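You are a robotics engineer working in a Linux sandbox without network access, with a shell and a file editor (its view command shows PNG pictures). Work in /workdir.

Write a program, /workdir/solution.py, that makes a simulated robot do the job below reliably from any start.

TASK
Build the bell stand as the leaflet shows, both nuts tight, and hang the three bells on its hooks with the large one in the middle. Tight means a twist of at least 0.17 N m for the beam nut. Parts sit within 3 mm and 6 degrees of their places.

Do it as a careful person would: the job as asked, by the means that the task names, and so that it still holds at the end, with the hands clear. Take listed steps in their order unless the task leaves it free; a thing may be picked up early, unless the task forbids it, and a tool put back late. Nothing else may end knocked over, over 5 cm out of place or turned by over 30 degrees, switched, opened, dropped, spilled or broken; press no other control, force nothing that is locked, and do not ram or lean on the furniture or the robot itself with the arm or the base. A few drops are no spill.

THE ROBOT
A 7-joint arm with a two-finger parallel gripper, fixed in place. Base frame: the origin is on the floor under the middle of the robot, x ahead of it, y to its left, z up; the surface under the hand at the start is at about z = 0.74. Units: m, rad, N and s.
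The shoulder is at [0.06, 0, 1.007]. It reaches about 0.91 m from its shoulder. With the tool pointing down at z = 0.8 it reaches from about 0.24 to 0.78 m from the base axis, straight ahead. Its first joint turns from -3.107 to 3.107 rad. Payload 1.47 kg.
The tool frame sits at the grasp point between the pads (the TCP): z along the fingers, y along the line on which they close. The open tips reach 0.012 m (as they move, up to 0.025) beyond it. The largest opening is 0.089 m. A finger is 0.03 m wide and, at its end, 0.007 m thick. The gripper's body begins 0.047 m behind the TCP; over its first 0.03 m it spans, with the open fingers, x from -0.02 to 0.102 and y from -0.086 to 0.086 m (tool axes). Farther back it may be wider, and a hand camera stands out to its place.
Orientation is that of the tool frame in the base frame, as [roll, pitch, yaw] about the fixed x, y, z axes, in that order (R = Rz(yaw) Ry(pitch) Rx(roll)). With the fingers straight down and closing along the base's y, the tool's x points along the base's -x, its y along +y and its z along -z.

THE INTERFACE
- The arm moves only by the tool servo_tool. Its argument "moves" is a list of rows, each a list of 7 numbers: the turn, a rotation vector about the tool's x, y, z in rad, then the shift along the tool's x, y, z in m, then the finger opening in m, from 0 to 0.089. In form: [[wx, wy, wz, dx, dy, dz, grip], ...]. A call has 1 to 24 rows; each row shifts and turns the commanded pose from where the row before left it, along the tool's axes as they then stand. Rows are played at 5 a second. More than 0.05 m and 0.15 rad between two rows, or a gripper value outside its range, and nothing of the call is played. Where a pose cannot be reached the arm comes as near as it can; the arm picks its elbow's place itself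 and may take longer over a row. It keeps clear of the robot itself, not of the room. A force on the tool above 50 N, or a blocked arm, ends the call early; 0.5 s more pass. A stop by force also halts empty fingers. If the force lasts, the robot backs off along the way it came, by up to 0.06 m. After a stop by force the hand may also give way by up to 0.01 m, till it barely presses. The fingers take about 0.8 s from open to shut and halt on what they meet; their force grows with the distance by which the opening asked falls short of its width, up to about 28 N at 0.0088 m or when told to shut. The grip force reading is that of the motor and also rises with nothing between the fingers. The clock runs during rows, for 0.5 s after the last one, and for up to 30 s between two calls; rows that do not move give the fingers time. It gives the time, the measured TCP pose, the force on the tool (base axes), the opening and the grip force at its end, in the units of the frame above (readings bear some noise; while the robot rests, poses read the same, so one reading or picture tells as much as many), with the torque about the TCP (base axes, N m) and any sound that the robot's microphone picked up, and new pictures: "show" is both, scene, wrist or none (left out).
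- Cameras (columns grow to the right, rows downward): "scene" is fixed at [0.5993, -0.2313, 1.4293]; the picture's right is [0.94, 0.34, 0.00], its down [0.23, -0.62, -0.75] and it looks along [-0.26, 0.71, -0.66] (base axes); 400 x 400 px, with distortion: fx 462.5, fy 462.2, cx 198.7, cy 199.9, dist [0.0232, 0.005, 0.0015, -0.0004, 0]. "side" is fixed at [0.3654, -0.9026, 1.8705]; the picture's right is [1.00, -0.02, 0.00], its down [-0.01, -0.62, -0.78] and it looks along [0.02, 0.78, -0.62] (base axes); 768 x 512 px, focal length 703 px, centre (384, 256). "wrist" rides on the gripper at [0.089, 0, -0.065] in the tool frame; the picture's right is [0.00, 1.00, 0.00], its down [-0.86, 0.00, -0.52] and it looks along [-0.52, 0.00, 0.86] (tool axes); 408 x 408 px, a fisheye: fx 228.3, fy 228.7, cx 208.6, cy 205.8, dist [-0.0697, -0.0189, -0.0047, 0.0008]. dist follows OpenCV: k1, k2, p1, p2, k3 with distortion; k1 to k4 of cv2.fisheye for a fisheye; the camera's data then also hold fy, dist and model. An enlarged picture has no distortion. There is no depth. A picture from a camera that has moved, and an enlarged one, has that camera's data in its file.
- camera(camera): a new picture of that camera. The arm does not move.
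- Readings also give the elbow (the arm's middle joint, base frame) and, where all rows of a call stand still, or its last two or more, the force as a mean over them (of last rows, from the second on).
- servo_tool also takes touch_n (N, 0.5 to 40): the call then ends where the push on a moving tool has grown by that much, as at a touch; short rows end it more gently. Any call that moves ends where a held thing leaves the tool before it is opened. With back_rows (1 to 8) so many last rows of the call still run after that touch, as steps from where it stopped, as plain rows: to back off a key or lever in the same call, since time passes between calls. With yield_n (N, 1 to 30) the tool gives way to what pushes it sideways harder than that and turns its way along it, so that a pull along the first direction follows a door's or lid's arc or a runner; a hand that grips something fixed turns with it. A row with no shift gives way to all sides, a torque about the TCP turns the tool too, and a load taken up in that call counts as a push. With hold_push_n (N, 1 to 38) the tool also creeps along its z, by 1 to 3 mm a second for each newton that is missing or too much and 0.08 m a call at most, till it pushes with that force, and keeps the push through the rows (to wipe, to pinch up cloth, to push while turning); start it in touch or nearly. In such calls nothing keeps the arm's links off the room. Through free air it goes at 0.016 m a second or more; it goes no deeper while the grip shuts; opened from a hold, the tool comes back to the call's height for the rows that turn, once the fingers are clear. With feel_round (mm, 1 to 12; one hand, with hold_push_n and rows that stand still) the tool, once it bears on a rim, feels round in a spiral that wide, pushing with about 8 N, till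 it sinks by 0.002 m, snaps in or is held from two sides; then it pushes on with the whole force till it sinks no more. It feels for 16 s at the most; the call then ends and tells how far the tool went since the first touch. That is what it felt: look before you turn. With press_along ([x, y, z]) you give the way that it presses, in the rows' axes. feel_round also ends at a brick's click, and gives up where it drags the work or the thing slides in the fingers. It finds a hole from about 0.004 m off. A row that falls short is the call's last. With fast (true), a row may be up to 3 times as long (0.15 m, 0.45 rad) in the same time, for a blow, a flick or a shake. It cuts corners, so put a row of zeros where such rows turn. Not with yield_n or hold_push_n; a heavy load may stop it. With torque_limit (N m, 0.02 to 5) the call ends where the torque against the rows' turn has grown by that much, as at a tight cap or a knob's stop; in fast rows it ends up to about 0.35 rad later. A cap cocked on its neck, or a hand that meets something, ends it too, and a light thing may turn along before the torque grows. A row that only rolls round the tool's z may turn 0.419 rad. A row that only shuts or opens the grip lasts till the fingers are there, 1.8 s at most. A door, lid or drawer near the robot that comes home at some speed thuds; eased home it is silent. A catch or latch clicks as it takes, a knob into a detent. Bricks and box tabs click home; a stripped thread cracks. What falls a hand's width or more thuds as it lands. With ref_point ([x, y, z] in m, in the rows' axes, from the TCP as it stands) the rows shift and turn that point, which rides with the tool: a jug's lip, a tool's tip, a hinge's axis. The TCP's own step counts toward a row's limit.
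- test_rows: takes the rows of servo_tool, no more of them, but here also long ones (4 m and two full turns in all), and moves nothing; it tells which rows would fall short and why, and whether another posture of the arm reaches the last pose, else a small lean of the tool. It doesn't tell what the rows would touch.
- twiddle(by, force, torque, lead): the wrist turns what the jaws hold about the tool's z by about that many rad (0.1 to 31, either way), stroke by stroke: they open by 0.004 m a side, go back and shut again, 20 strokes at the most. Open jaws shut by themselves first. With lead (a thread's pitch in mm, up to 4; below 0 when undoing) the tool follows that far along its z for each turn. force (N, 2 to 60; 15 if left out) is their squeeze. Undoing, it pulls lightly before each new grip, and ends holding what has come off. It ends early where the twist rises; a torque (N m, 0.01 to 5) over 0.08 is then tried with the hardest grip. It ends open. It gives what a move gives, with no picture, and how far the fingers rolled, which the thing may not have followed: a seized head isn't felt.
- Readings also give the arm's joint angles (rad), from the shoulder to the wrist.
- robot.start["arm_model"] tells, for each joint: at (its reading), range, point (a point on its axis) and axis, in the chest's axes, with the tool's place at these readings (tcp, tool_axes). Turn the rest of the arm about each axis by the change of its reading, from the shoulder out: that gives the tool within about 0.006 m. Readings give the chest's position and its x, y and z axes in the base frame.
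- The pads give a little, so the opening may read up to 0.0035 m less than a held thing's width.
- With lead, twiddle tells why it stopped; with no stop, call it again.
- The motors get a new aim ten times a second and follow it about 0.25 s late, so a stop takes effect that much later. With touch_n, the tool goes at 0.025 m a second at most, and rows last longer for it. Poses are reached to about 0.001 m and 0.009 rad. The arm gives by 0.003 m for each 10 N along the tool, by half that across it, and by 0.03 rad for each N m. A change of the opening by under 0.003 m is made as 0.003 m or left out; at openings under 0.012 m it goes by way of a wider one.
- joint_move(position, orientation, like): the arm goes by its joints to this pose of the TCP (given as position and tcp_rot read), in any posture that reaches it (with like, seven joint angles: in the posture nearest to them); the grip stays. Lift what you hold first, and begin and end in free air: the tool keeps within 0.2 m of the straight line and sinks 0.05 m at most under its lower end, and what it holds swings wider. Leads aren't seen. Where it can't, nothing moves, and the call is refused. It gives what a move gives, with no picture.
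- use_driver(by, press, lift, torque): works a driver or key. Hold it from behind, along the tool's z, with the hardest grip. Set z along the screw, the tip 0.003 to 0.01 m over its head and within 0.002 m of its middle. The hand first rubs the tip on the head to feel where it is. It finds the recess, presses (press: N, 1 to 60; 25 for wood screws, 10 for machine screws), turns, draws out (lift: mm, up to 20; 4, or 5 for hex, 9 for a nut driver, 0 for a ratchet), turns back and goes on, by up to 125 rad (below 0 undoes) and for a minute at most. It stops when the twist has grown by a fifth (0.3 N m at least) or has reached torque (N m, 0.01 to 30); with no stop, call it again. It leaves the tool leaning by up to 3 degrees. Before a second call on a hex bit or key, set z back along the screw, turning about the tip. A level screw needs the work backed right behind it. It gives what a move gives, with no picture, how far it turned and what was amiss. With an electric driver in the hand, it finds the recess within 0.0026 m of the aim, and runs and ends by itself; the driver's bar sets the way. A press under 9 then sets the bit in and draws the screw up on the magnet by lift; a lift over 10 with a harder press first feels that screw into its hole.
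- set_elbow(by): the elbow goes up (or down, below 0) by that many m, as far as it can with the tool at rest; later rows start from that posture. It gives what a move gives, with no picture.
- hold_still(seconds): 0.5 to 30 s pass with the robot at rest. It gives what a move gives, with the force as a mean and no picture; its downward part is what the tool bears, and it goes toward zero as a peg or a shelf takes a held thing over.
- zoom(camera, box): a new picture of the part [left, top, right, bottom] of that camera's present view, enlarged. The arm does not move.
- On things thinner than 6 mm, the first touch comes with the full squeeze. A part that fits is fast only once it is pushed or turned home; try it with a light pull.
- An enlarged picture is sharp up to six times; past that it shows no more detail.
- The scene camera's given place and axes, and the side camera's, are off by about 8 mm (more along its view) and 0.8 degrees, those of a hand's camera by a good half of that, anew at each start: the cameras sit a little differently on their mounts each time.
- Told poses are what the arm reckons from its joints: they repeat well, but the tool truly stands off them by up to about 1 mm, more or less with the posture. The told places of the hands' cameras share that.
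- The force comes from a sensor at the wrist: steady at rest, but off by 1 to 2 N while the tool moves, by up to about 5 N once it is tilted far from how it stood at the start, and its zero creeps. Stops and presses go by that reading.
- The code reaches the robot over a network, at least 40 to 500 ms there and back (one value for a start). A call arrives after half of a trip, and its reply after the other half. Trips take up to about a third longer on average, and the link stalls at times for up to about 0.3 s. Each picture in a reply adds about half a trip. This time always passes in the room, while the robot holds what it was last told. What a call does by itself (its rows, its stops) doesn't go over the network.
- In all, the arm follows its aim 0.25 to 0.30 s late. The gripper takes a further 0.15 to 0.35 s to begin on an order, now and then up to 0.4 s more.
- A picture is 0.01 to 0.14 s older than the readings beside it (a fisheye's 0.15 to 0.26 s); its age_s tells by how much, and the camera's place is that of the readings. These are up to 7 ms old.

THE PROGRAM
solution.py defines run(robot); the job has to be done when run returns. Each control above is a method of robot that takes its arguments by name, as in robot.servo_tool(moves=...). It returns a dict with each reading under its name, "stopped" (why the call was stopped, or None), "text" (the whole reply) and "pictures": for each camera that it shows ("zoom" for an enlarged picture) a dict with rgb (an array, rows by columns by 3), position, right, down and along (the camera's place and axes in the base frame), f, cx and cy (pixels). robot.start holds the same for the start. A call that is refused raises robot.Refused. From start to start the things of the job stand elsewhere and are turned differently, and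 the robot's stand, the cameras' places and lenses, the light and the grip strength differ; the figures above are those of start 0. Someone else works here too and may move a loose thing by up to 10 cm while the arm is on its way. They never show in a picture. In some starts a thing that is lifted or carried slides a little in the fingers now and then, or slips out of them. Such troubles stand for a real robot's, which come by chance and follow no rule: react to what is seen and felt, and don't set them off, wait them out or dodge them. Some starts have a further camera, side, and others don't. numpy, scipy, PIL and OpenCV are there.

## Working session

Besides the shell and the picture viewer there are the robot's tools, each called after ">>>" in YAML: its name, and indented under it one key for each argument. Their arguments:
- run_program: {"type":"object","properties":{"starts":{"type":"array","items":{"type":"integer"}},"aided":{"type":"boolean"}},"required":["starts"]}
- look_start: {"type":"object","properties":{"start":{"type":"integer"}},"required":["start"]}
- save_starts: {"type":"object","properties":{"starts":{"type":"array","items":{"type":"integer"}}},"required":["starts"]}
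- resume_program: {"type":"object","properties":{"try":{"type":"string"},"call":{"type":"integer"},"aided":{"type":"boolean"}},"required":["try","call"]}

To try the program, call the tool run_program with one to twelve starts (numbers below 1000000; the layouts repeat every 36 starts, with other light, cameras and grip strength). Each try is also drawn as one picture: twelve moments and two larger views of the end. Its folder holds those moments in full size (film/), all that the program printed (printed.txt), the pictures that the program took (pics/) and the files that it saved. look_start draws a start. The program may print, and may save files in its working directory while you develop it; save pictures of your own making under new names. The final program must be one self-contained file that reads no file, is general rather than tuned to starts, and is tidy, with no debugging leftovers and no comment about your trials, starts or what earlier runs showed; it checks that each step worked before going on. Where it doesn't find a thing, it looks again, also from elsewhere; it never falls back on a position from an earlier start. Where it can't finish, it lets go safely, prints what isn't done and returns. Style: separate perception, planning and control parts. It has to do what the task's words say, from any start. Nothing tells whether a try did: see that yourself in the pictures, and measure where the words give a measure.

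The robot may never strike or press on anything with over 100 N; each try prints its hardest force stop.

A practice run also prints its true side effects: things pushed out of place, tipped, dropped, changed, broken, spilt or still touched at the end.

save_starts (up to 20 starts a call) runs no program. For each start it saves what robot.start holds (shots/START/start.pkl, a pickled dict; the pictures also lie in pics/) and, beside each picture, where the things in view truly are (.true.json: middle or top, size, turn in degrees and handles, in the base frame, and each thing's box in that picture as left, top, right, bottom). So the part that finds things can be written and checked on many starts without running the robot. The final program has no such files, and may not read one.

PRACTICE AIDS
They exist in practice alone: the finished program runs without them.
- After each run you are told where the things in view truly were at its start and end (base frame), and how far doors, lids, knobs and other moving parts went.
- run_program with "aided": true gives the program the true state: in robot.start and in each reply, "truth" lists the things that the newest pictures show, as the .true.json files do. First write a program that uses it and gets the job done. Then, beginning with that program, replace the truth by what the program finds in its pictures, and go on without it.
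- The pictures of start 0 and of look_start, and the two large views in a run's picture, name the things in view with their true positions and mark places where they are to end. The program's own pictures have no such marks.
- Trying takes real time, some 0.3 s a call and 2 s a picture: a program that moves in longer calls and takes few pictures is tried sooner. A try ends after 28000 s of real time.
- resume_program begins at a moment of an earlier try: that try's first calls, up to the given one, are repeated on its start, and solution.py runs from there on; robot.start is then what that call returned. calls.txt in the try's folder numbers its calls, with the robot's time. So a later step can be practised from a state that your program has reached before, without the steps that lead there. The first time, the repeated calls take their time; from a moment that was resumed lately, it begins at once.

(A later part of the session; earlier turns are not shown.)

```bash
cd /workdir && cat src/10_head.py src/20_models.py
```

```text
"""Build the brass bell stand and hang its three bells.

The program has five parts:
  models      the shapes of the parts, the leaflet and the hand, and the arm's kinematics
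  perception  finds the parts in the hand camera's pictures and calibrates camera and arm
  planning    chooses grasps, places and paths that are in reach and clear
  control     moves the arm and the fingers
  job         the leaflet's steps, each checked before the next one begins

Poses are 4 x 4 matrices in the base frame. Units are m, rad and N unless marked as mm.
"""
import contextlib
import functools
import itertools
from collections import deque, namedtuple

import cv2
import numpy as np
from scipy.ndimage import maximum_filter1d
from scipy.optimize import least_squares
from scipy.spatial import ConvexHull, cKDTree
from scipy.spatial.transform import Rotation

MM = 1e-3
DEG = np.pi / 180
X, Y, Z = np.eye(3)


class Trouble(Exception):
    """A step did not work out; it may be tried again."""


class NoWay(Trouble):
    """The arm cannot get to a pose; nothing has moved."""


class NotFound(Trouble):
    """A whole search was in vain."""


def frame(rotation=None, origin=(0, 0, 0)):
    pose = np.eye(4)
    if rotation is not None:
        pose[:3, :3] = rotation
    pose[:3, 3] = origin
    return pose


def shift(offset):
    return frame(None, offset)


def spin(rotvec, about=(0, 0, 0)):
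    """The turn by a rotation vector about a point."""
    rotation = Rotation.from_rotvec(rotvec).as_matrix()
    return frame(rotation, about - rotation @ about)


def inverse(pose):
    return frame(pose[:3, :3].T, -pose[:3, :3].T @ pose[:3, 3])


def apply(pose, points):
    return np.asarray(points) @ pose[:3, :3].T + pose[:3, 3]


def unit(vector):
    return vector / np.linalg.norm(vector)


def heading(angle):
    return np.array([np.cos(angle), np.sin(angle), 0.0])


def azimuth(vector):
    return np.arctan2(vector[1], vector[0])


def wrap(angle):
    return (angle + np.pi) % (2 * np.pi) - np.pi


def angle_between(a, b):
    return np.arctan2(np.linalg.norm(np.cross(a, b)), a @ b)


def turn_between(a, b):
    """The rotation vector, in base axes, that turns pose a's axes into pose b's."""
    return Rotation.from_matrix(b[:3, :3] @ a[:3, :3].T).as_rotvec()


def tipped(pose, tip):
    """A pose turned about its origin till its z is so far from the vertical."""
    hinge = unit(np.cross(Z, pose[:3, 2]) + 1e-9 * X)
    return spin((tip - angle_between(Z, pose[:3, 2])) * hinge, pose[:3, 3]) @ pose


def near(a, b, distance, angle):
    return (np.linalg.norm(b[:3, 3] - a[:3, 3]) < distance
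            and np.linalg.norm(turn_between(a, b)) < angle)


def blend(a, b, share):
    """The pose so far along the straight way from a to b."""
    origin = a[:3, 3]
    return shift(share * (b[:3, 3] - origin)) @ spin(share * turn_between(a, b), origin) @ a


def straight_way(stops, pace, turn):
    """Poses on straight ways from stop to stop, no more than pace and turn apart."""
    yield stops[0]
    for a, b in zip(stops, stops[1:]):
        count = int(max(np.linalg.norm(b[:3, 3] - a[:3, 3]) / pace,
                        np.linalg.norm(turn_between(a, b)) / turn)) + 1
        for k in range(1, count + 1):
            yield blend(a, b, k / count)


def hand_pose(point, bearing, lean=0.0):
    """The tool at a point, fingers down, its x on a bearing, the fingers then leant toward that."""
    ahead = heading(bearing)
    return frame(np.column_stack([ahead, np.cross(-Z, ahead), -Z]), point) @ spin(lean * Y)
# ======================================================================================
# Models
# ======================================================================================

ROD_OFFSET, ROD_TOP, PLATE_TOP, BLOCK_TOP = 95 * MM, 146 * MM, 12 * MM, 24 * MM
PLATE_HALVES = np.array([118, 39]) * MM
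PILLAR_HEIGHT, BEAM_HEIGHT = 104 * MM, 10 * MM
HOOK_SPACING = 55 * MM
THREAD, PITCH = 6.3 * MM, 1 * MM  # how far a nut runs down its rod, and how far in a turn
RING_RADIUS, WIRE_RADIUS = 10.9 * MM, 2 * MM
RING_HEIGHT = {"small bell": 47.3 * MM, "large bell": 57.9 * MM}
BELLS = tuple(RING_HEIGHT)
KIT = {"base": 1, "pillar": 2, "beam": 1, "nut": 2, "small bell": 2, "large bell": 1}


def lathe(profile, x=0.0, sides=32):
    """Convex slices of a turned part with a (radius, height) profile."""
    a = np.linspace(0, 2 * np.pi, sides, endpoint=False)
    rings = [np.column_stack([x + r * np.cos(a), r * np.sin(a), np.full(sides, z)])
             for r, z in profile]
    return [np.vstack(pair) for pair in zip(rings, rings[1:])]


def slab(half_x, half_y, corner, bottom, top, x=0.0):
    """A flat bar with rounded corners."""
    a = np.linspace(0, np.pi / 2, 6)
    arc = np.column_stack([half_x - corner * (1 - np.cos(a)), half_y - corner * (1 - np.sin(a))])
    rim = np.vstack([arc * signs for signs in itertools.product((1, -1), repeat=2)]) + (x, 0)
    return [np.vstack([np.column_stack([rim, np.full(len(rim), z)]) for z in (bottom, top)])]


def wire(path, side, closed=False):
    """Round wire along a path that lies square to the direction side."""
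    path = np.array(path, float)
    along = np.roll(path, -1, 0) - np.roll(path, 1, 0) if closed else np.gradient(path, axis=0)
    a = np.linspace(0, 2 * np.pi, 14, endpoint=False)[:, None]
    rings = [p + WIRE_RADIUS / MM * (np.cos(a) * side + np.sin(a) * np.cross(unit(d), side))
             for p, d in zip(path, along)]
    return [np.vstack(pair) for pair in zip(rings, rings[1:] + (rings[:1] if closed else []))]


def ball(centre, radius, count=60):
    k = np.arange(count) + 0.5
    z, a = 1 - 2 * k / count, k * np.pi * (3 - 5 ** 0.5)
    r = np.sqrt(1 - z * z)
    return [centre + radius * np.column_stack([r * np.cos(a), r * np.sin(a), z])]


def crest(outline):
    """A piece of the beam's crest with an (x, z) outline."""
    return [np.array([(x, y, z) for x, z in outline for y in (-2.1, 2.1)])]


def base_pieces():
    """Of the plate only the top is modelled: its dark sides do not show against the table."""
    pieces = slab(*PLATE_HALVES / MM, 10, PLATE_TOP / MM - 0.2, PLATE_TOP / MM)
    pieces += lathe([(28, 12), (28, 13.5), (4, 20)])
    for x in (-ROD_OFFSET / MM, ROD_OFFSET / MM):
        pieces += slab(14, 14, 0.5, PLATE_TOP / MM, BLOCK_TOP / MM, x)
        pieces += lathe([(2.9, z) for z in np.linspace(24, 144.5, 5)] + [(1.8, 146)], x, 16)
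    return pieces


def beam_pieces():
    pieces = [piece for x in (-73, 0, 73) for piece in slab(37, 8.9, 6.2, 0, 9.7, x)]
    pieces += slab(80, 8.9, 0.1, 0, 9.7) + crest([(-7.2, 34.3), (7.2, 34.3), (0, 43.9)])
    a = np.linspace(0, np.pi, 13)
    for x, z, r in [(0, 21, 15), (22, 12.9, 11), (38, 12.5, 8.3), (49.7, 11.5, 6.7)]:
        for centre in {x, -x}:
            arc = list(zip(centre + r * np.cos(a), z + r * np.sin(a)))
            pieces += crest(arc + [(centre - r, 9.7), (centre + r, 9.7)])
    hook = [(-9, 6.5), (-23.2, 2.9), (-31, 2.8), (-35.7, 5.7), (-38.5, 7.9)]
    for x in (-HOOK_SPACING / MM, 0, HOOK_SPACING / MM):
        pieces += wire([(x, y, z) for y, z in hook], X) + ball(np.array([x, *hook[-1]]), 2.7)
    return pieces


def bell(profile, kind):
    a = np.linspace(0, 2 * np.pi, 24, endpoint=False)
    ring = RING_RADIUS * np.column_stack([np.cos(a), 0 * a, np.sin(a)]) + RING_HEIGHT[kind] * Z
    rests = [(0, 0, 180, 15), (106, 90, 360, 15), (105, 45, 360, 15), (105, -45, 360, 15),
             (100, 0, 360, 15)]
    leans = [(tip, 45, 360, 20) for tip in (20, 45, 80, 125)]
    return Shape(lathe(profile), rests, leans, wire(ring / MM, Y, closed=True))


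def surface_points(pieces, spacing=3.5 * MM):
    """Evenly spread points on a set of convex pieces."""
    points = []
    for piece in pieces:
        triangles = piece[ConvexHull(piece).simplices]
        steps = np.ceil(np.linalg.norm(np.ptp(triangles, axis=1), axis=1) / spacing).astype(int)
        for n in np.unique(steps):
            mix = np.array([(i, j, n - i - j) for i in range(n + 1) for j in range(n + 1 - i)]) / n
            points.append((mix @ triangles[steps == n]).reshape(-1, 3))
    points = np.vstack(points)
    outermost_first = points[np.argsort(-np.linalg.norm(points - points.mean(0), axis=1))]
    cells = np.round(outermost_first / spacing).astype(int)
    return outermost_first[np.unique(cells, axis=0, return_index=True)[1]]


class Shape:
    """A part as a union of convex pieces (in mm), with z up when it stands.

    rests lists the ways it can lie on a table: (tip angle about y, roll about its own z
    before that, the turn about the vertical after which it looks the same, search step);
    leans are those in which it needs a prop. The pieces of its head also show in front of its
    body. Flat upright sides mirror the dark table: those below the height skirt are left out
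    of the pieces, and the rim of those that end at the height faint is not looked for.
    """

    def __init__(self, body, rests, leans=(), head=(), skirt=-1.0, faint=-1.0, points=None):
        pieces = self.pieces = [*body, *head]
        self.vertices, self.skirt, self.faint = np.vstack(pieces) * MM, skirt, faint
        ends = np.cumsum([0] + [len(piece) for piece in pieces])
        self.spans, self.head_start = list(zip(ends, ends[1:])), ends[len(body)]
        self.points = surface_points([piece * MM for piece in pieces]) if points is None else points
        self.centre = (self.vertices.min(0) + self.vertices.max(0)) / 2
        self.radius = np.linalg.norm(self.vertices - self.centre, axis=1).max()
        self.turned, self.tips = rests[0][2] == 1, [rest[0] * DEG for rest in rests]
        self.rests, self.leans = (list(self.poses(ways)) for ways in (rests, leans))

    def poses(self, ways):
        for tip, roll, period, step in ways:
            pose = spin(tip * DEG * Y) @ spin(roll * DEG * Z)
            drop = apply(pose, self.vertices)[:, 2].min() if tip else 0.0
            pose = shift(-apply(pose, self.centre) * (1, 1, 0) - drop * Z) @ pose
            yield from (spin(a * DEG * Z) @ pose for a in range(0, period, step))


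SHAPES = {
    "base": Shape(base_pieces(), [(0, 0, 180, 4)], skirt=PLATE_TOP + 0.1 * MM),
    "beam": Shape(beam_pieces(), [(0, 0, 360, 4), (90, -90, 360, 5), (138, 90, 360, 5)], faint=0.0),
    "pillar": Shape(lathe([(13.5, 0), (13.5, 5), (9, 9), (9.5, 11), (6.8, 15), (10.4, 24),
                           (10.4, 54), (6.7, 84.5), (8.9, 90), (6.4, 93.3), (9.5, 99.6), (9.5, 104)]),
                    [(0, 0, 1, 1), (92.3, 0, 360, 8)],
                    [(14, 0, 360, 45), (28, 0, 360, 20), (50, 0, 360, 12), (72, 0, 360, 10)]),
    "nut": Shape(lathe([(9, 0), (9, 3), (12.5, 5.3), (12.3, 17), (8.9, 20.4), (4.3, 23.9)]),
                 [(0, 0, 1, 1), (92, 0, 360, 12), (123, 0, 360, 12), (57, 0, 360, 15)],
                 [(28, 0, 360, 30), (150, 0, 360, 30)],
                 lathe([(4.3, 23.9), (4.8, 28.3), (0.5, 34)])),
    "small bell": bell([(20, 0), (20, 3), (16, 6.5), (13.2, 26.3), (11.6, 31), (10.3, 32.8),
                        (5, 35.5)], "small bell"),
    "large bell": bell([(26, 0), (26, 3), (21.3, 8.5), (17.2, 34.1), (14.9, 41), (13, 43.2),
                        (6, 46.1)], "large bell"),
}


class Part:
    """One thing of the kit: loose, held, or in its seat on the stand."""

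    def __init__(self, kind, pose, shape=None, members=None):
        self.kind, self.pose, self.shape = kind, pose, shape or SHAPES[kind]
        self.members = members or [self]
        self.seat, self.tight = None, False
        self.examined = False  # whether its pose comes from several sides at once

    @property
    def centre(self):
        return apply(self.pose, self.shape.centre)

    @property
    def points(self):
        return apply(self.pose, self.shape.points)

    @property
    def tip(self):
        return angle_between(Z, self.pose[:3, 2])

    @property
    def upright(self):
        return self.tip < 20 * DEG

    @property
    def lies_plainly(self):
        """Whether it stands, or lies on its side in the usual way."""
        return min(abs(self.tip - tip) for tip in self.shape.tips[:2]) < 5 * DEG

    @property
    def bottom(self):
        """The height at which it rests."""
        return self.pose[2, 3] if self.tip < 2 * DEG else apply(self.pose, self.shape.vertices)[:, 2].min()


class Solid:
    """A convex body, as the planes of its faces."""

    def __init__(self, corners):
        planes = np.unique(ConvexHull(corners).equations.round(6), axis=0)
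        self.normals, self.offsets = planes[:, :3], planes[:, 3]

    def distance(self, points):
        """A lower bound of each point's distance from the body."""
        return (points @ self.normals.T + self.offsets).max(-1)

    def hides(self, eye, points):
        """Whether the body is in the line of sight from the eye to each point."""
        start, rate = self.normals @ eye + self.offsets, (points - eye) @ self.normals.T
        with np.errstate(divide="ignore", invalid="ignore"):
            crossing = -start / rate
        enter = np.where(rate < 0, crossing, 0).max(1).clip(0)
        leave = np.where(rate >= 0, crossing, 1).min(1).clip(None, 1)
        return enter < leave


LEAFLET_WIDTH, LEAFLET_DEPTH, LEAFLET_HEIGHT, LEAFLET_LEAN = 0.42, 0.193, 0.265, 0.14


def leaflet_solid(pose, margin=0.0):
    """The propped-up leaflet. Its frame is at the middle of its front edge, x toward the back."""
    side = [(-margin, 0), (LEAFLET_LEAN - margin, LEAFLET_HEIGHT + margin),
            (LEAFLET_DEPTH + margin, LEAFLET_HEIGHT + margin), (LEAFLET_DEPTH + margin, 0)]
    half = LEAFLET_WIDTH / 2 + margin
    return Solid(apply(pose, [(x, y, z) for x, z in side for y in (-half, half)]))


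OPEN = 0.089


def fingertip(opening):
    """How far the fingers reach beyond the TCP; their links swing as they close."""
    return np.sqrt(0.055 ** 2 - (0.0355 - (OPEN - opening) / 2) ** 2) - 0.030


def hand_boxes(opening):
    """Boxes round the hand in the tool frame, as (box, low or high corner, axis)."""
    tip, y = fingertip(opening) / MM, opening / 2 / MM
    finger = [[(-15, y, tip - 37), (15, y + 7, tip)],
              [(-15, y + 2, tip - 37), (15, y + 12.5, tip - 10)],
              [(-16, y + 3, tip - 50), (16, y + 22, tip - 32)],
              [(-16, y + 3, tip - 68), (16, y + 36, tip - 46)],
              [(-8, 30, -88), (8, min(y + 50, 87), tip - 55)]]
    other = [[(x0, -y1, z0), (x1, -y0, z1)] for (x0, y0, z0), (x1, y1, z1) in finger]
    body = [[(-25, -52, -85), (25, 52, -47)], [(-38, -52, -155), (38, 52, -85)],
            [(-56, -18, -120), (-30, 18, -68)]]
    camera = [[(30, -7, -125), (75, 7, -80)], [(64, -18, -98), (112, 18, -50)]]
    return np.array(finger + other + body + camera) * MM


def box_corners(boxes):
    return np.stack([boxes[:, pick, (0, 1, 2)] for pick in itertools.product((0, 1), repeat=3)], 1)


@functools.lru_cache(None)
def hand_points(opening):
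    """Points over the hand, with the corners of the fingertips first."""
    corners = box_corners(hand_boxes(opening))
    return np.vstack([corners[0], corners[5], *corners, surface_points(corners, 15 * MM)])


class Arm:
    """The arm's kinematics. Postures are planned with the elbow up, well within the limits."""

    LOW = np.array([-2.4, -0.85, -0.1, 0.6, -2.4, -1.2, -2.85])
    HIGH = np.array([1.9, 1.7, 0.1, 3.08, 2.4, 2.5, 2.85])
    EASY_LOW = np.array([-2.0, -0.3, -0.1, 0.95, -1.6, -0.8, -2.1])
    EASY_HIGH = np.array([1.7, 1.4, 0.1, 2.6, 1.6, 2.1, 2.1])

    def __init__(self, start):
        model = start["arm_model"]
        chest = frame(np.array(start["chest axes"]).T, start["chest position"])
        self.rest, self.points = np.array(model["at"]), apply(chest, model["point"])
        self.axes = np.array([unit(chest[:3, :3] @ axis) for axis in model["axis"]])
        axes = Rotation.from_matrix(np.array(model["tool_axes"]).T).as_matrix()
        self.tool = chest @ frame(axes, model["tcp"])
        self.shoulder = self.points[0]
        self.offsets = np.zeros(7)  # how far the joints truly stand off their readings
        self.home = self.solve([hand_pose(self.shoulder + (0.42, 0, 0.12), 0)])[0][0]

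    def forward(self, joints):
        """For each row of joint angles the tool's pose, and the joints' points and axes."""
        moved = np.tile(np.eye(4), (len(joints), 1, 1))
        step, points, axes = moved.copy(), [], []
        for point, axis, angles in zip(self.points, self.axes, (joints - self.rest).T):
            points.append(moved[:, :3, :3] @ point + moved[:, :3, 3])
            axes.append(moved[:, :3, :3] @ axis)
            step[:, :3, :3] = Rotation.from_rotvec(np.outer(angles, axis)).as_matrix()
            step[:, :3, 3] = point - step[:, :3, :3] @ point
            moved = moved @ step
        return moved @ self.tool, np.stack(points, 1), np.stack(axes, 1)

    def amend(self, tool, joints, sign=1):
        """The true pose for a told one near a posture; with sign -1, the told for a true one."""
        told, true = self.forward(np.array([joints, joints + sign * self.offsets]))[0]
        return frame(true[:3, :3] @ told[:3, :3].T @ tool[:3, :3], (tool + true - told)[:3, 3])

    def solve(self, tools):
        """For each tool pose a posture and its strain, which is infinite where there is none."""
        tools = np.asarray(tools).reshape(-1, 4, 4)
        wrists = tools[:, :3, 3] - 0.22 * tools[:, :3, 2] - self.shoulder
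        joints = np.tile([0, 0.1, 0, 1.7, 0, 1.1, 0], (len(tools), 1))
        joints[:, 0] = np.arctan2(wrists[:, 1], wrists[:, 0])
        joints[:, 6] = wrap(joints[:, 0] - np.arctan2(tools[:, 1, 0] + tools[:, 0, 1],
                                                      tools[:, 0, 0] - tools[:, 1, 1]))
        strain = np.full(len(tools), np.inf)
        active = np.flatnonzero(np.linalg.norm(wrists, axis=1) < 0.76)
        for _ in range(22):
            if not len(active):
                break
            now, points, axes = self.forward(joints[active])
            turn = Rotation.from_matrix(tools[active, :3, :3] @ now[:, :3, :3].swapaxes(1, 2))
            miss = np.hstack([tools[active, :3, 3] - now[:, :3, 3], 0.3 * turn.as_rotvec()])
            slopes = np.dstack([np.cross(axes, now[:, None, :3, 3] - points), 0.3 * axes])
            slopes[:, 2] = 0
            normal = slopes.swapaxes(1, 2) @ slopes + 1e-4 * np.eye(6)
            step = (slopes @ np.linalg.solve(normal, miss[..., None]))[..., 0]
            joints[active] += step / np.maximum(np.abs(step).max(1, keepdims=True) / 0.4, 1)
            done = np.linalg.norm(miss, axis=1) < 0.2 * MM
            if done.any():
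                strain[active[done]] = 1e-3 / np.linalg.eigvalsh(normal[done])[:, 0]
            active = active[~done]
        joints[:, 6] = wrap(joints[:, 6])
        within = ((joints > self.LOW) & (joints < self.HIGH)).all(1) & (strain < 3)
        within &= joints[:, 0] + 0.3 * np.clip(joints[:, 1] - 0.5, 0, 0.4) < self.HIGH[0]  # the robot's mast
        strain += 3 * np.maximum(self.EASY_LOW - joints, joints - self.EASY_HIGH).clip(0).sum(1)
        return joints, np.where(within, strain, np.inf)

    def home_near(self, joints):
        """A posture high over the table, on the bearing and with about the roll of another."""
        return np.array([joints[0], *self.home[1:6], np.clip(joints[6], -2.4, 2.4)])

    def links(self, joints):
        """Centres and radii of spheres round the forearm and the wrist."""
        tools, points, _ = self.forward(joints)
        elbow, wrist, flange = points[:, 3], points[:, 5], points[:, 6]
        centres = [elbow + share * (wrist - elbow) for share in (0.2, 0.4, 0.6, 0.8, 1)]
        centres += [flange + depth * tools[:, :3, 2] for depth in (-0.09, -0.05, -0.01)]
        return np.stack(centres, 1), np.array([0.08, 0.075, 0.07, 0.075, 0.08, 0.058, 0.052, 0.046])


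Seat = namedtuple("Seat", "name kind x")
STEPS = [[Seat("first pillar", "pillar", -ROD_OFFSET), Seat("second pillar", "pillar", ROD_OFFSET)],
         [Seat("beam", "beam", 0.0)],
         [Seat("first nut", "nut", -ROD_OFFSET), Seat("second nut", "nut", ROD_OFFSET)],
         [Seat("large bell", "large bell", 0.0), Seat("first small bell", "small bell", -HOOK_SPACING),
          Seat("second small bell", "small bell", HOOK_SPACING)]]
SEAT_HEIGHT = {"pillar": BLOCK_TOP, "beam": BLOCK_TOP + PILLAR_HEIGHT,
               "nut": BLOCK_TOP + PILLAR_HEIGHT + BEAM_HEIGHT}
RING_PATH = np.array([(0, -88, 8), (0, -37, 8), (0, -27, 3), (0, -27, -3.5)]) * MM  # beam's frame


class Scene:
    """What is known of the table and of the things on it and in the hand."""

    def __init__(self):
        self.table = 0.74
        self.leaflet = self.wall = None  # their poses
        self.ground = None  # a Solid over that part of the table where things have stood
        self.parts = []
        self.held = self.grip = None  # the part in the hand, and its pose in the tool frame
        self.last_seen = {}  # for a kind, where one of it was when it went missing

    def first(self, kind):
        return next((part for part in self.parts if part.kind == kind), None)

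    def in_seat(self, seat):
        return next((part for part in self.parts if part.seat == seat), None)

    def stand(self):
        return [part for part in self.parts if part.seat or part.kind == "base"]

    def loose(self):
        return [part for part in self.parts if part not in self.stand() and part is not self.held]

    def besides(self, part):
        return [other for other in self.parts if other not in part.members]

    def missing(self):
        return [kind for kind in KIT if sum(part.kind == kind for part in self.parts) < KIT[kind]]

    def lose(self, part):
        """Strike a part off the list of those whose places are known."""
        self.parts.remove(part)
        self.last_seen[part.kind] = part.centre

    def open_seats(self):
        """The empty seats of the first step that is not done."""
        steps = ([seat for seat in step if not self.in_seat(seat)] for step in STEPS)
        return next((seats for seats in steps if seats), [])

    def slack_nuts(self):
        return [part for part in self.stand() if part.kind == "nut" and not part.tight]

    def undone(self):
        return ([f"tightening the {nut.seat.name}" for nut in self.slack_nuts()]
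                + [f"the {seat.name}" for seat in itertools.chain(*STEPS) if not self.in_seat(seat)])

    def whole_stand(self):
        """The base and all that is built on it, as one part."""
        base, members = self.first("base"), self.stand()
        placed = [(inverse(base.pose) @ part.pose, part.shape) for part in members]
        pieces = [apply(pose, piece * MM) / MM for pose, shape in placed for piece in shape.pieces]
        points = np.vstack([apply(pose, shape.points) for pose, shape in placed])
        shape = Shape(pieces, [(0, 0, 360, 3)], skirt=base.shape.skirt, faint=SEAT_HEIGHT["beam"],
                      points=points)
        return Part("base", base.pose, shape, members)

    def move_base(self, pose):
        """Set the base's pose; what is built on it goes along."""
        change = pose @ inverse(self.first("base").pose)
        for part in self.stand():
            part.pose = change @ part.pose

    def mark_ground(self):
        corners = [(x, y * LEAFLET_WIDTH / 2, 0) for x in (0, LEAFLET_DEPTH) for y in (-1, 1)]
        points = np.vstack([apply(self.leaflet, corners)] + [part.points for part in self.parts])
        self.ground = Solid(np.vstack([points * (1, 1, 0), points * (1, 1, 0) + 2 * Z]))

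    def off_plate(self, points):
        """How far points are outside the base plate's rim, seen from above."""
        return (np.abs(apply(inverse(self.first("base").pose), points)[:, :2]) - PLATE_HALVES).max(1)

    def by_plate(self, part):
        return self.off_plate(part.points).min() < 0.01

    def landing_spots(self, kind, middle, radius):
        """The points round a place on which a thing may have come to rest."""
        steps = np.arange(-radius, radius, 4 * MM)
        spots = np.array([(x, y, self.table) for x in steps for y in steps if np.hypot(x, y) < radius])
        spots += middle * (1, 1, 0)
        spots = spots[leaflet_solid(self.leaflet).distance(spots + 0.01 * Z) > 0]
        if kind != "base":
            spots[:, 2] += PLATE_TOP * np.clip(0.5 - self.off_plate(spots) / 0.02, 0, 1)
        if kind == "nut" and self.first("beam") in self.stand():
            ledge = [(x, 0, BEAM_HEIGHT) for x in np.arange(-110, 110, 3) * MM if abs(x) > 0.06]
            spots = np.vstack([spots, apply(self.first("beam").pose, ledge)])
        return spots

    def settled(self, part):
        """A part's pose, set level and onto the table or the plate where it is nearly so."""
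        level = Part(part.kind, tipped(part.pose, 0) if part.tip < 2.5 * DEG else part.pose, part.shape)
        gap = min((floor - level.bottom for floor in (self.table, self.table + PLATE_TOP)), key=abs)
        return shift(gap * Z) @ level.pose if abs(gap) < 3 * MM else level.pose

    def is_seated(self, pose, seat):
        """Whether a part at a pose is in a seat; a nut may still be high on its thread."""
        misses = apply(pose - self.seat_pose(seat), np.outer([0.5, 1.5], SHAPES[seat.kind].centre * Z))
        if seat.kind == "nut":
            misses[:, 2] -= np.clip(misses[:, 2], 0, THREAD)
        return np.linalg.norm(misses, axis=1).max() < (6 if seat.kind in BELLS else 3.5) * MM

    def seat_pose(self, seat):
        """A part's pose in a seat, but for any turn about its own z."""
        if seat.kind in BELLS:
            ring = RING_PATH[-1] + seat.x * X
            return self.first("beam").pose @ shift(ring - RING_HEIGHT[seat.kind] * Z)
        return self.first("base").pose @ shift([seat.x, 0, SEAT_HEIGHT[seat.kind]])

    def way_in(self, seat):
        """The offsets from a seat through which its part comes in, from free air on."""
        if seat.kind in BELLS:
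            return (RING_PATH - RING_PATH[-1]) @ self.first("beam").pose[:3, :3].T
        return np.outer([ROD_TOP - SEAT_HEIGHT[seat.kind] + 22 * MM, 0], Z)
```

```bash
cd /workdir && cat src/50_control.py
```

```text
# ======================================================================================
# Control
# ======================================================================================

class Hand:
    """Moves the tool and the fingers, and keeps their latest readings."""

    def __init__(self, robot, arm):
        self.robot, self.arm, self.reading = robot, arm, robot.start
        self.order, self.opening = self.told_pose, OPEN  # what the arm and the fingers were last told
        self.settled = True

    @property
    def told_pose(self):
        return frame(Rotation.from_euler("xyz", self.reading["tcp_rot"]).as_matrix(),
                     self.reading["position"])

    @property
    def pose(self):
        return self.arm.amend(self.told_pose, self.joints)

    @property
    def aim(self):
        """The pose at which the arm is trying to hold the tool."""
        return self.arm.amend(self.order, self.joints)

    @property
    def joints(self):
        return np.array(self.reading["joint angles"])

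    @property
    def width(self):
        return self.reading["gripper_width"]

    @property
    def empty(self):
        return self.opening > 0 or self.width < 1.5 * MM

    def call(self, control, **arguments):
        """Run one of the robot's controls. Returns whether it went to its end."""
        try:
            self.reading = getattr(self.robot, control)(**arguments)
        except self.robot.Refused as refusal:
            raise NoWay(f"{control} was refused: {refusal}") from None
        self.settled = control == "hold_still"
        if self.reading["stopped"] or "hold_push_n" in arguments or control == "twiddle":
            self.order = self.told_pose
        return not self.reading["stopped"]

    def settle(self):
        if not self.settled:
            self.call("hold_still", seconds=0.5)

    def line(self, stops, pace=0.02, **guard):
        """Go straight from stop to stop, by pace a row. Returns whether nothing ended that early."""
        stops = [self.arm.amend(stop, self.joints, -1) for stop in stops]
        poses = list(straight_way([self.order, *stops], pace, min(6 * pace, 0.14)))
        steps = [inverse(a) @ b for a, b in zip(poses, poses[1:])]
        rows = [[*Rotation.from_matrix(step[:3, :3]).as_rotvec().tolist(), *step[:3, 3].tolist(),
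                 self.opening] for step in steps]
        for first in range(0, len(rows), 24):
            self.order = poses[min(first + 24, len(rows))]
            if not self.call("servo_tool", moves=rows[first:first + 24], **guard):
                return False
        return True

    def go(self, stops, pace=0.02):
        """Go straight from stop to stop through free air."""
        if not self.line(stops, pace):
            raise Trouble(f"the arm stopped: {self.reading['stopped']}")

    def feel(self, stops, force=4.0):
        """Go slowly through some stops. Returns whether that was done with no touch."""
        return self.line(stops, 5 * MM, touch_n=force)

    def feel_round(self, reach):
        """Press what is held down lightly, and circle till its hole has found the rod."""
        self.call("servo_tool", moves=[[0, 0, 0, 0, 0, 0, self.opening]] * 3, hold_push_n=8.0,
                  feel_round=reach / MM, press_along=(-self.pose[2, :3]).tolist())

    def trim(self, tool, points):
        """Take out what the arm misses a pose by sideways, as it shows at some points of the tool."""
        for _ in range(2):
            self.settle()
            misses = apply(tool, points) - apply(self.pose, points)
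            if np.linalg.norm(misses[:, :2], axis=1).max() < 0.6 * MM:
                break
            self.go([blend(self.aim, tool @ inverse(self.pose) @ self.aim, 0.7)])

    def swing(self, tool, joints):
        """Go by the joints to a pose, in the given posture."""
        tool = self.arm.amend(tool, joints, -1)
        orientation = Rotation.from_matrix(tool[:3, :3]).as_euler("xyz")
        if not self.call("joint_move", position=tool[:3, 3].tolist(),
                         orientation=orientation.tolist(), like=joints.tolist()):
            raise Trouble(f"the arm stopped: {self.reading['stopped']}")
        self.order = tool

    def fingers(self, opening):
        if opening != self.opening:
            self.opening = float(opening)
            self.call("servo_tool", moves=[[0, 0, 0, 0, 0, 0, self.opening]] * 3)

    def screw(self, angle, torque, pitch=0.0):
        """Turn what is between the fingers, stroke by stroke, up to an angle or a torque.

        Returns whether the torque was reached.
        """
        lead = {"lead": pitch / MM} if pitch else {}
        while angle > 0.2:
            free = self.call("twiddle", by=float(min(angle, 30)), torque=torque, **lead)
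            self.opening = self.width
            if not free and ("twist" in self.reading["stopped"] or "too hard" in self.reading["stopped"]):
                return True
            if not free:
                raise Trouble(f"the turning stopped: {self.reading['stopped']}")
            angle -= max(self.reading["fingers rolled"], 1.0)
        return False
```

```bash
cd /workdir && cat src/60_job.py
```

```text
# ======================================================================================
# The job
# ======================================================================================

MOST_STEPS, MOST_SETBACKS = 200, 15  # in all, and since a part last went into its seat
MOST_TRIES, MOST_DOUBTS = 2, 3
SNUG, TIGHT, FULL_TWIST = 0.08, 0.18, 0.35  # N m


class Job:
    """Goes through the leaflet's steps, and checks each before it begins the next."""

    def __init__(self, robot):
        self.scene, self.arm = Scene(), Arm(robot.start)
        self.hand = Hand(robot, self.arm)
        self.eyes, self.planner = Eyes(robot, self.hand, self.scene), Planner(self.scene, self.arm)
        self.move = None  # what is being done with the part in the hand
        self.tries = 0  # how often it has been offered to its seat
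        self.doubts = 0  # how often a part could not be made out in the hand, since the last was seated
        self.way_out = []  # poses that lead from a tight place back to free air

    # ---- getting about

    def travel(self, tool, opening=OPEN):
        """Go to a pose in free air on a clear path; an empty hand arrives so far open."""
        hand, planner = self.hand, self.planner
        if not self.scene.held:
            hand.fingers(min(opening, hand.opening))
            self.follow(planner.path(hand.joints, tool, round(max(hand.width, opening), 3)), tool)
            hand.fingers(opening)
        elif stops := planner.low_way(hand.aim, tool, round(hand.width, 3)):
            hand.go(stops)
        else:
            self.follow(planner.path(hand.joints, tool, round(hand.width, 3)), tool)

    def follow(self, postures, tool):
        """Go through some postures by the joints; where that is refused, the same way by the tool."""
        for pose, joints in zip([*self.arm.forward(np.array(postures))[0][:-1], tool], postures):
            try:
                self.hand.swing(pose, joints)
            except NoWay:
                self.hand.go([*self.arm.forward(np.linspace(self.hand.joints, joints, 12))[0][1:-1], pose])

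    def lookouts(self, bearings):
        """Go from pose to pose high over the table, for a wide view on each bearing."""
        for bearing in np.array(bearings) * DEG:
            tool = hand_pose(self.arm.shoulder + 0.47 * heading(bearing) + 0.075 * Z, bearing, 28 * DEG)
            with contextlib.suppress(NoWay):
                if self.scene.leaflet is None:
                    self.follow(in_steps([self.hand.joints, self.arm.solve([tool])[0][0]]), tool)
                else:
                    self.travel(tool)
                yield

    def looks_at(self, point, count, distance=0.3):
        """Go to poses from which the camera sees a point, each from another side."""
        options, chosen = self.planner.viewpoints(point, distance, self.hand.joints), []
        while options and len(chosen) < count:
            novelty = [min((np.linalg.norm(turn_between(tool, other) * (2, 2, 1)) for other in chosen),
                           default=0) for tool in options]
            tool = options.pop(np.argmax(novelty))
            with contextlib.suppress(NoWay):
                self.travel(tool)
                chosen.append(tool)
                yield

    # ---- finding the things

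    def survey(self):
        """Find the leaflet and the base, calibrate the camera on the base, and find the parts."""
        hand, eyes, scene = self.hand, self.eyes, self.scene
        if scene.leaflet is None:
            hand.go([shift(max(scene.table + 0.35 - hand.pose[2, 3], 0) * Z) @ hand.pose], 0.04)
        views = []
        for bearings in ([85, 55, 25, -5], [-30, 10, 40, 70, 100]):
            views += [eyes.view() for _ in self.lookouts(bearings)]
            if eyes.size_up(views):
                break
        else:
            raise NotFound("the leaflet or the base was not found")
        base = scene.first("base")
        closer = [eyes.view(base.points[::10], 0.02) for _ in self.looks_at(base.centre - 0.03 * Z, 6, 0.33)]
        if not eyes.calibrate(closer):
            raise Trouble("the camera could not be calibrated")
        scene.leaflet = find_leaflet(views, scene.table)
        scene.wall = find_wall(views, scene.leaflet)
        self.search()
        scene.mark_ground()

    def search(self):
        """Look for missing parts: where they were last seen, over the whole table, at odd places."""
        scene, odd_places = self.scene, []
        while scene.last_seen:
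            self.hunt(*scene.last_seen.popitem())
        for _ in self.lookouts([-5, 25, 55, 85, 100, 70, 40, 10, -30] if scene.missing() else []):
            odd_places += self.eyes.scan()
            if not scene.missing():
                return
        places = [apply(scene.first("base").pose, [x, 0, 0.05]) for x in (-0.08, 0.08)]
        for place in odd_places:
            if all(np.linalg.norm((place - other)[:2]) > 0.1 for other in places):
                places.insert(-2, place)
        for place, kind in itertools.product(places[-6:], scene.missing()):
            self.hunt(kind, place)

    def hunt(self, kind, place):
        """Look round a place for a missing part, which may lean on another or be in a seat."""
        scene, part = self.scene, Part(kind, shift(place))
        if kind in scene.missing() and self.examine(part, place):
            part.seat = next((seat for seat in scene.open_seats()
                              if seat.kind == kind and scene.is_seated(part.pose, seat)), None)
            scene.parts.append(part)

    def examine(self, part, place):
        """Measure a part from several sides, first widely round a place. Returns whether it is there."""
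        below = np.array([*place[:2], self.scene.table])
        region = [place] + [below + 0.11 * heading(bearing * DEG) for bearing in range(0, 360, 45)]
        views = [self.eyes.view(np.array(region), part.shape.radius / 2)
                 for _ in self.looks_at((place + 3 * below) / 4, 4, 0.28 + part.shape.radius / 2)]
        if self.eyes.examine(views, part, place, 0.13) < 0.55:
            return False
        views = [self.eyes.view(part.centre[None], part.shape.radius + 0.015)
                 for _ in self.looks_at(part.centre, 4, 0.2 + part.shape.radius)]
        return self.eyes.examine(views, part, part.centre, 0.02) > 0.64

    def find_stand(self):
        """Look for the stand round where it was."""
        stand = self.scene.whole_stand()
        if not self.examine(stand, stand.centre):
            raise NotFound("the stand was not found")
        reversed_ends = stand.pose[:3, 0] @ self.scene.first("base").pose[:3, 0] < 0
        self.scene.move_base(stand.pose @ spin(np.pi * reversed_ends * Z))

    def find_again(self, part, search):
        """Measure where a part rests that the hand has just left, or look round for it."""
        if not self.eyes.locate(part, search):
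            self.scene.lose(part)
            self.eyes.scan()

    # ---- taking a part

    def fetch(self):
        """Take up the next part, or move it to where it can be taken."""
        scene, planner = self.scene, self.planner
        seats = scene.open_seats()
        parts = [part for part in scene.loose() if part.kind in {seat.kind for seat in seats}]
        if not parts:
            missing = scene.missing()
            self.search()
            if scene.missing() == missing and seats[0].kind not in {part.kind for part in scene.loose()}:
                raise NotFound(f"no {seats[0].kind} was found")
            return
        plan = planner.next_move(parts, seats, self.hand.joints)
        if plan is None:
            return planner.shunned.clear() if planner.shunned else self.nudge(parts)
        part, self.move = plan
        grasp = self.move.grasp
        if (self.come_to(part, part.pose @ inverse(grasp.grip), grasp.opening)
                and planner.pick_room(part, grasp, Room(scene, self.arm, part)) > -1 * MM):
            self.pick(part, grasp)
            if self.move.seat is None:  # so that no detour is made again and again
                planner.shun_attempt()
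            if grasp.drag:
                self.slide(part)

    def come_to(self, part, tool, opening):
        """Bring the hand before a pose at a part. Returns whether the part is still as it was."""
        scene, before, known = self.scene, part.pose, len(self.scene.parts)
        self.planner.attempt = tool
        self.travel(tool @ BACK_OFF, opening)
        self.eyes.scan()
        if part in scene.parts:
            plain = self.eyes.locate(part, needed=0.8) and (part.lies_plainly or not scene.by_plate(part))
            if not plain and not part.examined:
                scene.lose(part)
        return (part in scene.parts and len(scene.parts) >= known
                and near(before, part.pose, 12 * MM, 15 * DEG))

    def nudge(self, parts):
        """Push or roll a part out that lies too close to something for the fingers to get round it."""
        hand, scene = self.hand, self.scene
        part, nudge = next(((part, nudge) for part in parts if (nudge := self.planner.nudge(part))),
                           (parts[0], None))
        if nudge is None:
            scene.lose(part)
            raise NotFound(f"no way was found to move the {part.kind}")
        before = part.centre
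        if not self.come_to(part, nudge.tool, 0.0):
            return
        start = shift(part.centre - before) @ nudge.tool
        part.pose = shift(nudge.way / 2) @ part.pose
        scene.lose(part)
        if nudge.pressing:
            self.reach_in(shift(3 * MM * Z) @ start)
            hand.feel([shift(-3 * MM * Z) @ start], 2.0)
            hand.line([shift(nudge.way) @ hand.aim], 3 * MM, hold_push_n=4.0)
            self.way_out = [hand.pose @ BACK_OFF]
        else:
            self.reach_in(start)
            hand.line([shift(nudge.way) @ start], 3 * MM, touch_n=6.0)
            self.way_out = [start, start @ BACK_OFF]
        self.back_out()

    def reach_in(self, tool):
        """Bring the open fingers gently round something."""
        self.way_out = [tool @ BACK_OFF]
        self.hand.go([tool @ blend(np.eye(4), BACK_OFF, 0.65)])
        if not self.hand.feel([tool]):
            raise Trouble("the fingers met something on their way in")

    def pick(self, part, grasp):
        hand, scene = self.hand, self.scene
        part.examined = False
        self.reach_in(part.pose @ inverse(grasp.grip))
        hand.fingers(0.0)
        if hand.empty or not (grasp.drag or -6 * MM < hand.width - grasp.width < 3 * MM):
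            raise Trouble(f"the fingers missed the {part.kind}")
        self.move = self.move._replace(grasp=grasp._replace(width=hand.width))
        scene.held, scene.grip, self.tries = part, grasp.grip, 0
        self.way_out = [LIFT @ hand.aim]

    def let_go(self, opening):
        """Open the fingers and back the hand off."""
        hand, scene = self.hand, self.scene
        if scene.held:
            scene.held.pose, scene.held = hand.pose @ scene.grip, None
        hand.fingers(opening)
        self.way_out = [hand.aim @ BACK_OFF]
        self.back_out()

    def back_out(self):
        """Leave a tight place, unless something has a firm hold on the hand."""
        stops, self.way_out = self.way_out, []
        if stops and not self.hand.feel(stops, 12.0) and "force" in self.hand.reading["stopped"]:
            self.way_out = stops[-1:]
            raise Trouble("the hand was held back")

    def slide(self, part):
        *level, down = self.planner.way_to_goal(part, self.move)
        if self.hand.feel(level, 10.0):
            self.hand.feel([down], 3.0)
        self.let_go(self.move.grasp.opening)
        self.find_again(part, 15 * MM)

    # ---- placing a part

    def deliver(self, seats):
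        """Bring the part in the hand to its seat, or to the table for a better grasp."""
        part = self.scene.held
        self.back_out()
        self.carry(part, [seat for seat in seats if seat.kind == part.kind])
        if self.move.seat is None:
            return self.put_down(part)
        self.tries += 1
        (self.hang if part.kind in BELLS else self.lower_on_rods)(part)
        self.let_go(self.move.grasp.opening)
        part.seat, self.doubts = self.move.seat, 0
        part.pose = shift(THREAD * (part.kind == "nut") * Z) @ self.move.goal
        self.confirm(part)

    def check_grip(self):
        """Measure how the part lies in the hand. If it has slid, its goal has to be chosen anew.

        One that cannot be made out has probably sagged, and goes to the table to be taken afresh.
        """
        hand, scene, grasp = self.hand, self.scene, self.move.grasp
        made_out = self.eyes.check_grip()
        if hand.empty:
            raise Trouble(f"the {scene.held.kind} has left the hand")
        if not made_out and self.move.seat and self.doubts < MOST_DOUBTS:
            self.tries, self.doubts = MOST_TRIES, self.doubts + 1
            scene.held.pose = shift(-0.01 * Z) @ scene.held.pose
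            scene.grip = inverse(hand.pose) @ scene.held.pose
        steady = near(grasp.grip, scene.grip, 6 * MM, 4 * DEG) and abs(hand.width - grasp.width) < 1.5 * MM
        self.move = self.move._replace(grasp=grasp._replace(grip=scene.grip, width=hand.width),
                                       goal=self.move.goal if steady else None)

    def goal_holds(self, part):
        return (self.move.goal is not None
                and self.planner.place_room(part, self.move, Room(self.scene, self.arm)) > -1 * MM)

    def carry(self, part, seats):
        """Bring the part before its goal, and measure both from there."""
        eyes, planner, base = self.eyes, self.planner, self.scene.first("base")
        self.check_grip()
        for _ in range(5):
            if not self.goal_holds(part):
                self.move = planner.onward(self.move.grasp, seats, self.tries < MOST_TRIES)
            before, stops = base.pose, planner.way_to_goal(part, self.move)
            planner.attempt = stops[-1]
            self.travel(stops[0])
            eyes.scan()
            if self.move.seat and eyes.check_stand():
                self.move = self.move._replace(goal=base.pose @ inverse(before) @ self.move.goal)
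            elif self.move.seat:
                self.move = self.move._replace(goal=None)
                self.find_stand()
            self.check_grip()
            if self.goal_holds(part) and near(stops[0], planner.way_to_goal(part, self.move)[0], 0.01, 0.14):
                return
        raise Trouble(f"the {part.kind} did not get to its place")

    def put_down(self, part):
        tool = self.move.goal @ inverse(self.scene.grip)
        self.way_out = [LIFT @ tool]
        self.hand.go([shift(0.015 * Z) @ tool])
        self.hand.feel([shift(-0.7 * MM * Z) @ tool], 3.0)
        self.let_go(self.move.grasp.opening)
        part.pose = self.planner.at_rest(part.pose)
        self.find_again(part, 10 * MM)

    def short_of_goal(self):
        """How far the held part is above its goal."""
        self.hand.settle()
        if self.hand.empty:
            raise Trouble(f"the {self.scene.held.kind} has left the hand")
        miss = (self.hand.pose @ self.scene.grip - self.move.goal)[:3, 3]
        if np.hypot(*miss[:2]) > 8 * MM or miss[2] < -4.5 * MM:
            raise Trouble(f"the {self.scene.held.kind} has gone past its seat")
        return miss[2]

    def lower_on_rods(self, part):
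        """Lower a pillar or the beam over the rods till it bears, or start a nut on its thread."""
        hand, hover = self.hand, self.planner.way_to_goal(part, self.move)[0]
        holes = [(x, 0, 0) for x in (-ROD_OFFSET, ROD_OFFSET)] if part.kind == "beam" else [(0, 0, 0)]
        entry = shift(-18 * MM * Z) @ hover
        hand.go([hover, entry], 5 * MM)
        hand.trim(entry, apply(self.scene.grip, holes))
        self.way_out = [hover]
        at_tip = ROD_TOP - SEAT_HEIGHT[part.kind] - 4 * MM
        for attempt in range(5):
            if attempt:
                hand.feel_round((5 if self.short_of_goal() > at_tip else 2.5) * MM)
            hand.feel([shift(-(self.short_of_goal() + 6.5 * MM) * Z) @ hand.aim], 5.0)
            short = self.short_of_goal()
            if part.kind == "nut" and short < THREAD + 4.5 * MM and self.start_thread():
                return
            if part.kind != "nut" and short < (4 if attempt else 2) * MM:
                return
        raise Trouble(f"the {part.kind} did not go onto its rod")

    def start_thread(self):
        """Turn the nut onto the rod's tip. Returns whether it then stands a light pull."""
        hand = self.hand
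        turn = np.clip(2.6 - hand.joints[6], 0, 1.5)
        start = hand.aim
        hand.go([start @ spin(turn * Z) @ shift(turn / (2 * np.pi) * PITCH * Z)])
        caught = not hand.line([shift(3 * MM * Z) @ hand.aim], 0.5 * MM, touch_n=3.0)
        if not caught:
            hand.go([shift(3 * MM * Z) @ start])
            hand.feel([shift(-2 * MM * Z) @ start])
        return caught

    def hang(self, part):
        """Pass a bell's ring over its hook and lower it into the hook's dip."""
        hand, stops = self.hand, self.planner.way_to_goal(part, self.move)
        hand.go([stops[0], blend(stops[0], stops[1], 0.5)])
        for k in range(1, len(stops)):
            self.way_out = stops[:k][::-1]
            if not hand.feel([stops[k]], 3.0) and not near(hand.pose, stops[-1], 3.5 * MM, 5 * DEG):
                raise Trouble(f"the {part.kind} met something on its way to the hook")
        if not hand.reading["stopped"]:
            hand.line([shift(-6.5 * MM * Z) @ hand.aim], 1 * MM, touch_n=3.0)
        self.short_of_goal()

    def tighten(self, nut):
        """Run a started nut down to the beam and twist it as hard as the fingers can."""
        hand, scene = self.hand, self.scene
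        tool = self.planner.nut_grasp(nut, hand.joints)
        self.travel(tool @ BACK_OFF, NUT_OPENING)
        self.confirm(nut)
        seat_height = scene.seat_pose(nut.seat)[2, 3]
        gap = np.clip(nut.pose[2, 3] - seat_height, 0, THREAD)
        tool = shift([*nut.pose[:2, 3], seat_height + gap + 2 * MM] - (tool @ NUT_GRIP)[:3, 3]) @ tool
        self.travel(tool @ BACK_OFF, NUT_OPENING)
        self.reach_in(tool)
        firm = False
        if hand.screw(2 * np.pi * (gap + 2.5 * MM) / PITCH, SNUG, PITCH):
            for _ in range(3):
                hand.screw(7.0, FULL_TWIST)
                if firm := hand.screw(0.8, TIGHT):
                    break
        nut.pose = shift((hand.pose[2, 3] - tool[2, 3]) * Z) @ nut.pose
        self.let_go(NUT_OPENING)
        self.confirm(nut)
        nut.tight = firm and nut.pose[2, 3] - seat_height < THREAD / 2
        if not nut.tight:
            raise Trouble(f"the {nut.seat.name} is not tight yet")

    # ---- checking

    def confirm(self, part):
        """Make sure that a part is in its seat, by looks from other sides if need be."""
        for _ in itertools.chain([None], self.looks_at(part.centre, 4, 0.22)):
            if self.eyes.check_seat(part):
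                return
        self.find_stand()
        if not self.eyes.check_seat(part):
            self.scene.lose(part)
            raise Trouble(f"the {part.seat.name} is not in its place")

    def inspect(self):
        """Look the finished stand over."""
        beam = self.scene.first("beam")
        for _ in self.looks_at(apply(beam.pose, [0, -0.03, -0.03]), 1):
            self.eyes.check_stand()
        for seat in itertools.chain(*STEPS[2:]):
            self.confirm(self.scene.in_seat(seat))

    # ---- the whole

    def step(self):
        """Do the next thing that is due. Returns whether the job is done."""
        scene = self.scene
        seats = scene.open_seats()
        if scene.ground is None:
            self.survey()
        elif scene.held:
            self.deliver(seats)
        elif scene.last_seen:
            self.search()
        elif scene.slack_nuts():
            self.tighten(scene.slack_nuts()[0])
        elif seats:
            self.fetch()
        else:
            self.inspect()
            return True
        return False

    def recover(self):
        """After a setback, get the hand back to free air, with its part if that comes along."""
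        hand, scene = self.hand, self.scene
        hand.settle()
        if not (scene.held and hand.empty):
            self.planner.shun_attempt()
        if scene.held:
            self.move = self.move._replace(goal=None)
            with contextlib.suppress(Trouble):
                if not hand.empty:
                    return self.back_out()
            hand.settle()
            scene.held.pose = hand.pose @ scene.grip
            scene.lose(scene.held)
            scene.held, self.way_out = None, [hand.pose @ BACK_OFF]
        if not hand.empty:
            hand.fingers(min(hand.width + 14 * MM, OPEN))
        with contextlib.suppress(Trouble):
            self.back_out()
        self.way_out = []

    def withdraw(self):
        """Put down what is still held, and leave the table with the hand open and high."""
        self.recover()
        if self.scene.held:
            self.deliver([])
        next(self.lookouts([np.clip(self.hand.joints[0] / DEG, -30, 90), 30]), None)
        return True

    def persist(self, action, patience):
        """Repeat an action till it tells that it is done, or till setbacks wear the patience out."""
        left, shaken, least_undone = patience, False, len(self.scene.undone())
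        for _ in range(MOST_STEPS):
            try:
                if shaken:
                    self.recover()
                shaken = False
                if action():
                    return
            except Exception as trouble:
                print(f"Setback: {trouble}.")
                left, shaken = left - (5 if isinstance(trouble, NotFound) else 1), True
                if left <= 0:
                    return
            if len(self.scene.undone()) < least_undone:
                left, least_undone = patience, len(self.scene.undone())

    def run(self):
        self.persist(self.step, MOST_SETBACKS)
        self.persist(self.withdraw, 3)
        left = self.scene.undone()
        print("Not done: " + ", ".join(left) + "." if left else "The stand is built and the bells hang.")


def run(robot):
    Job(robot).run()
```

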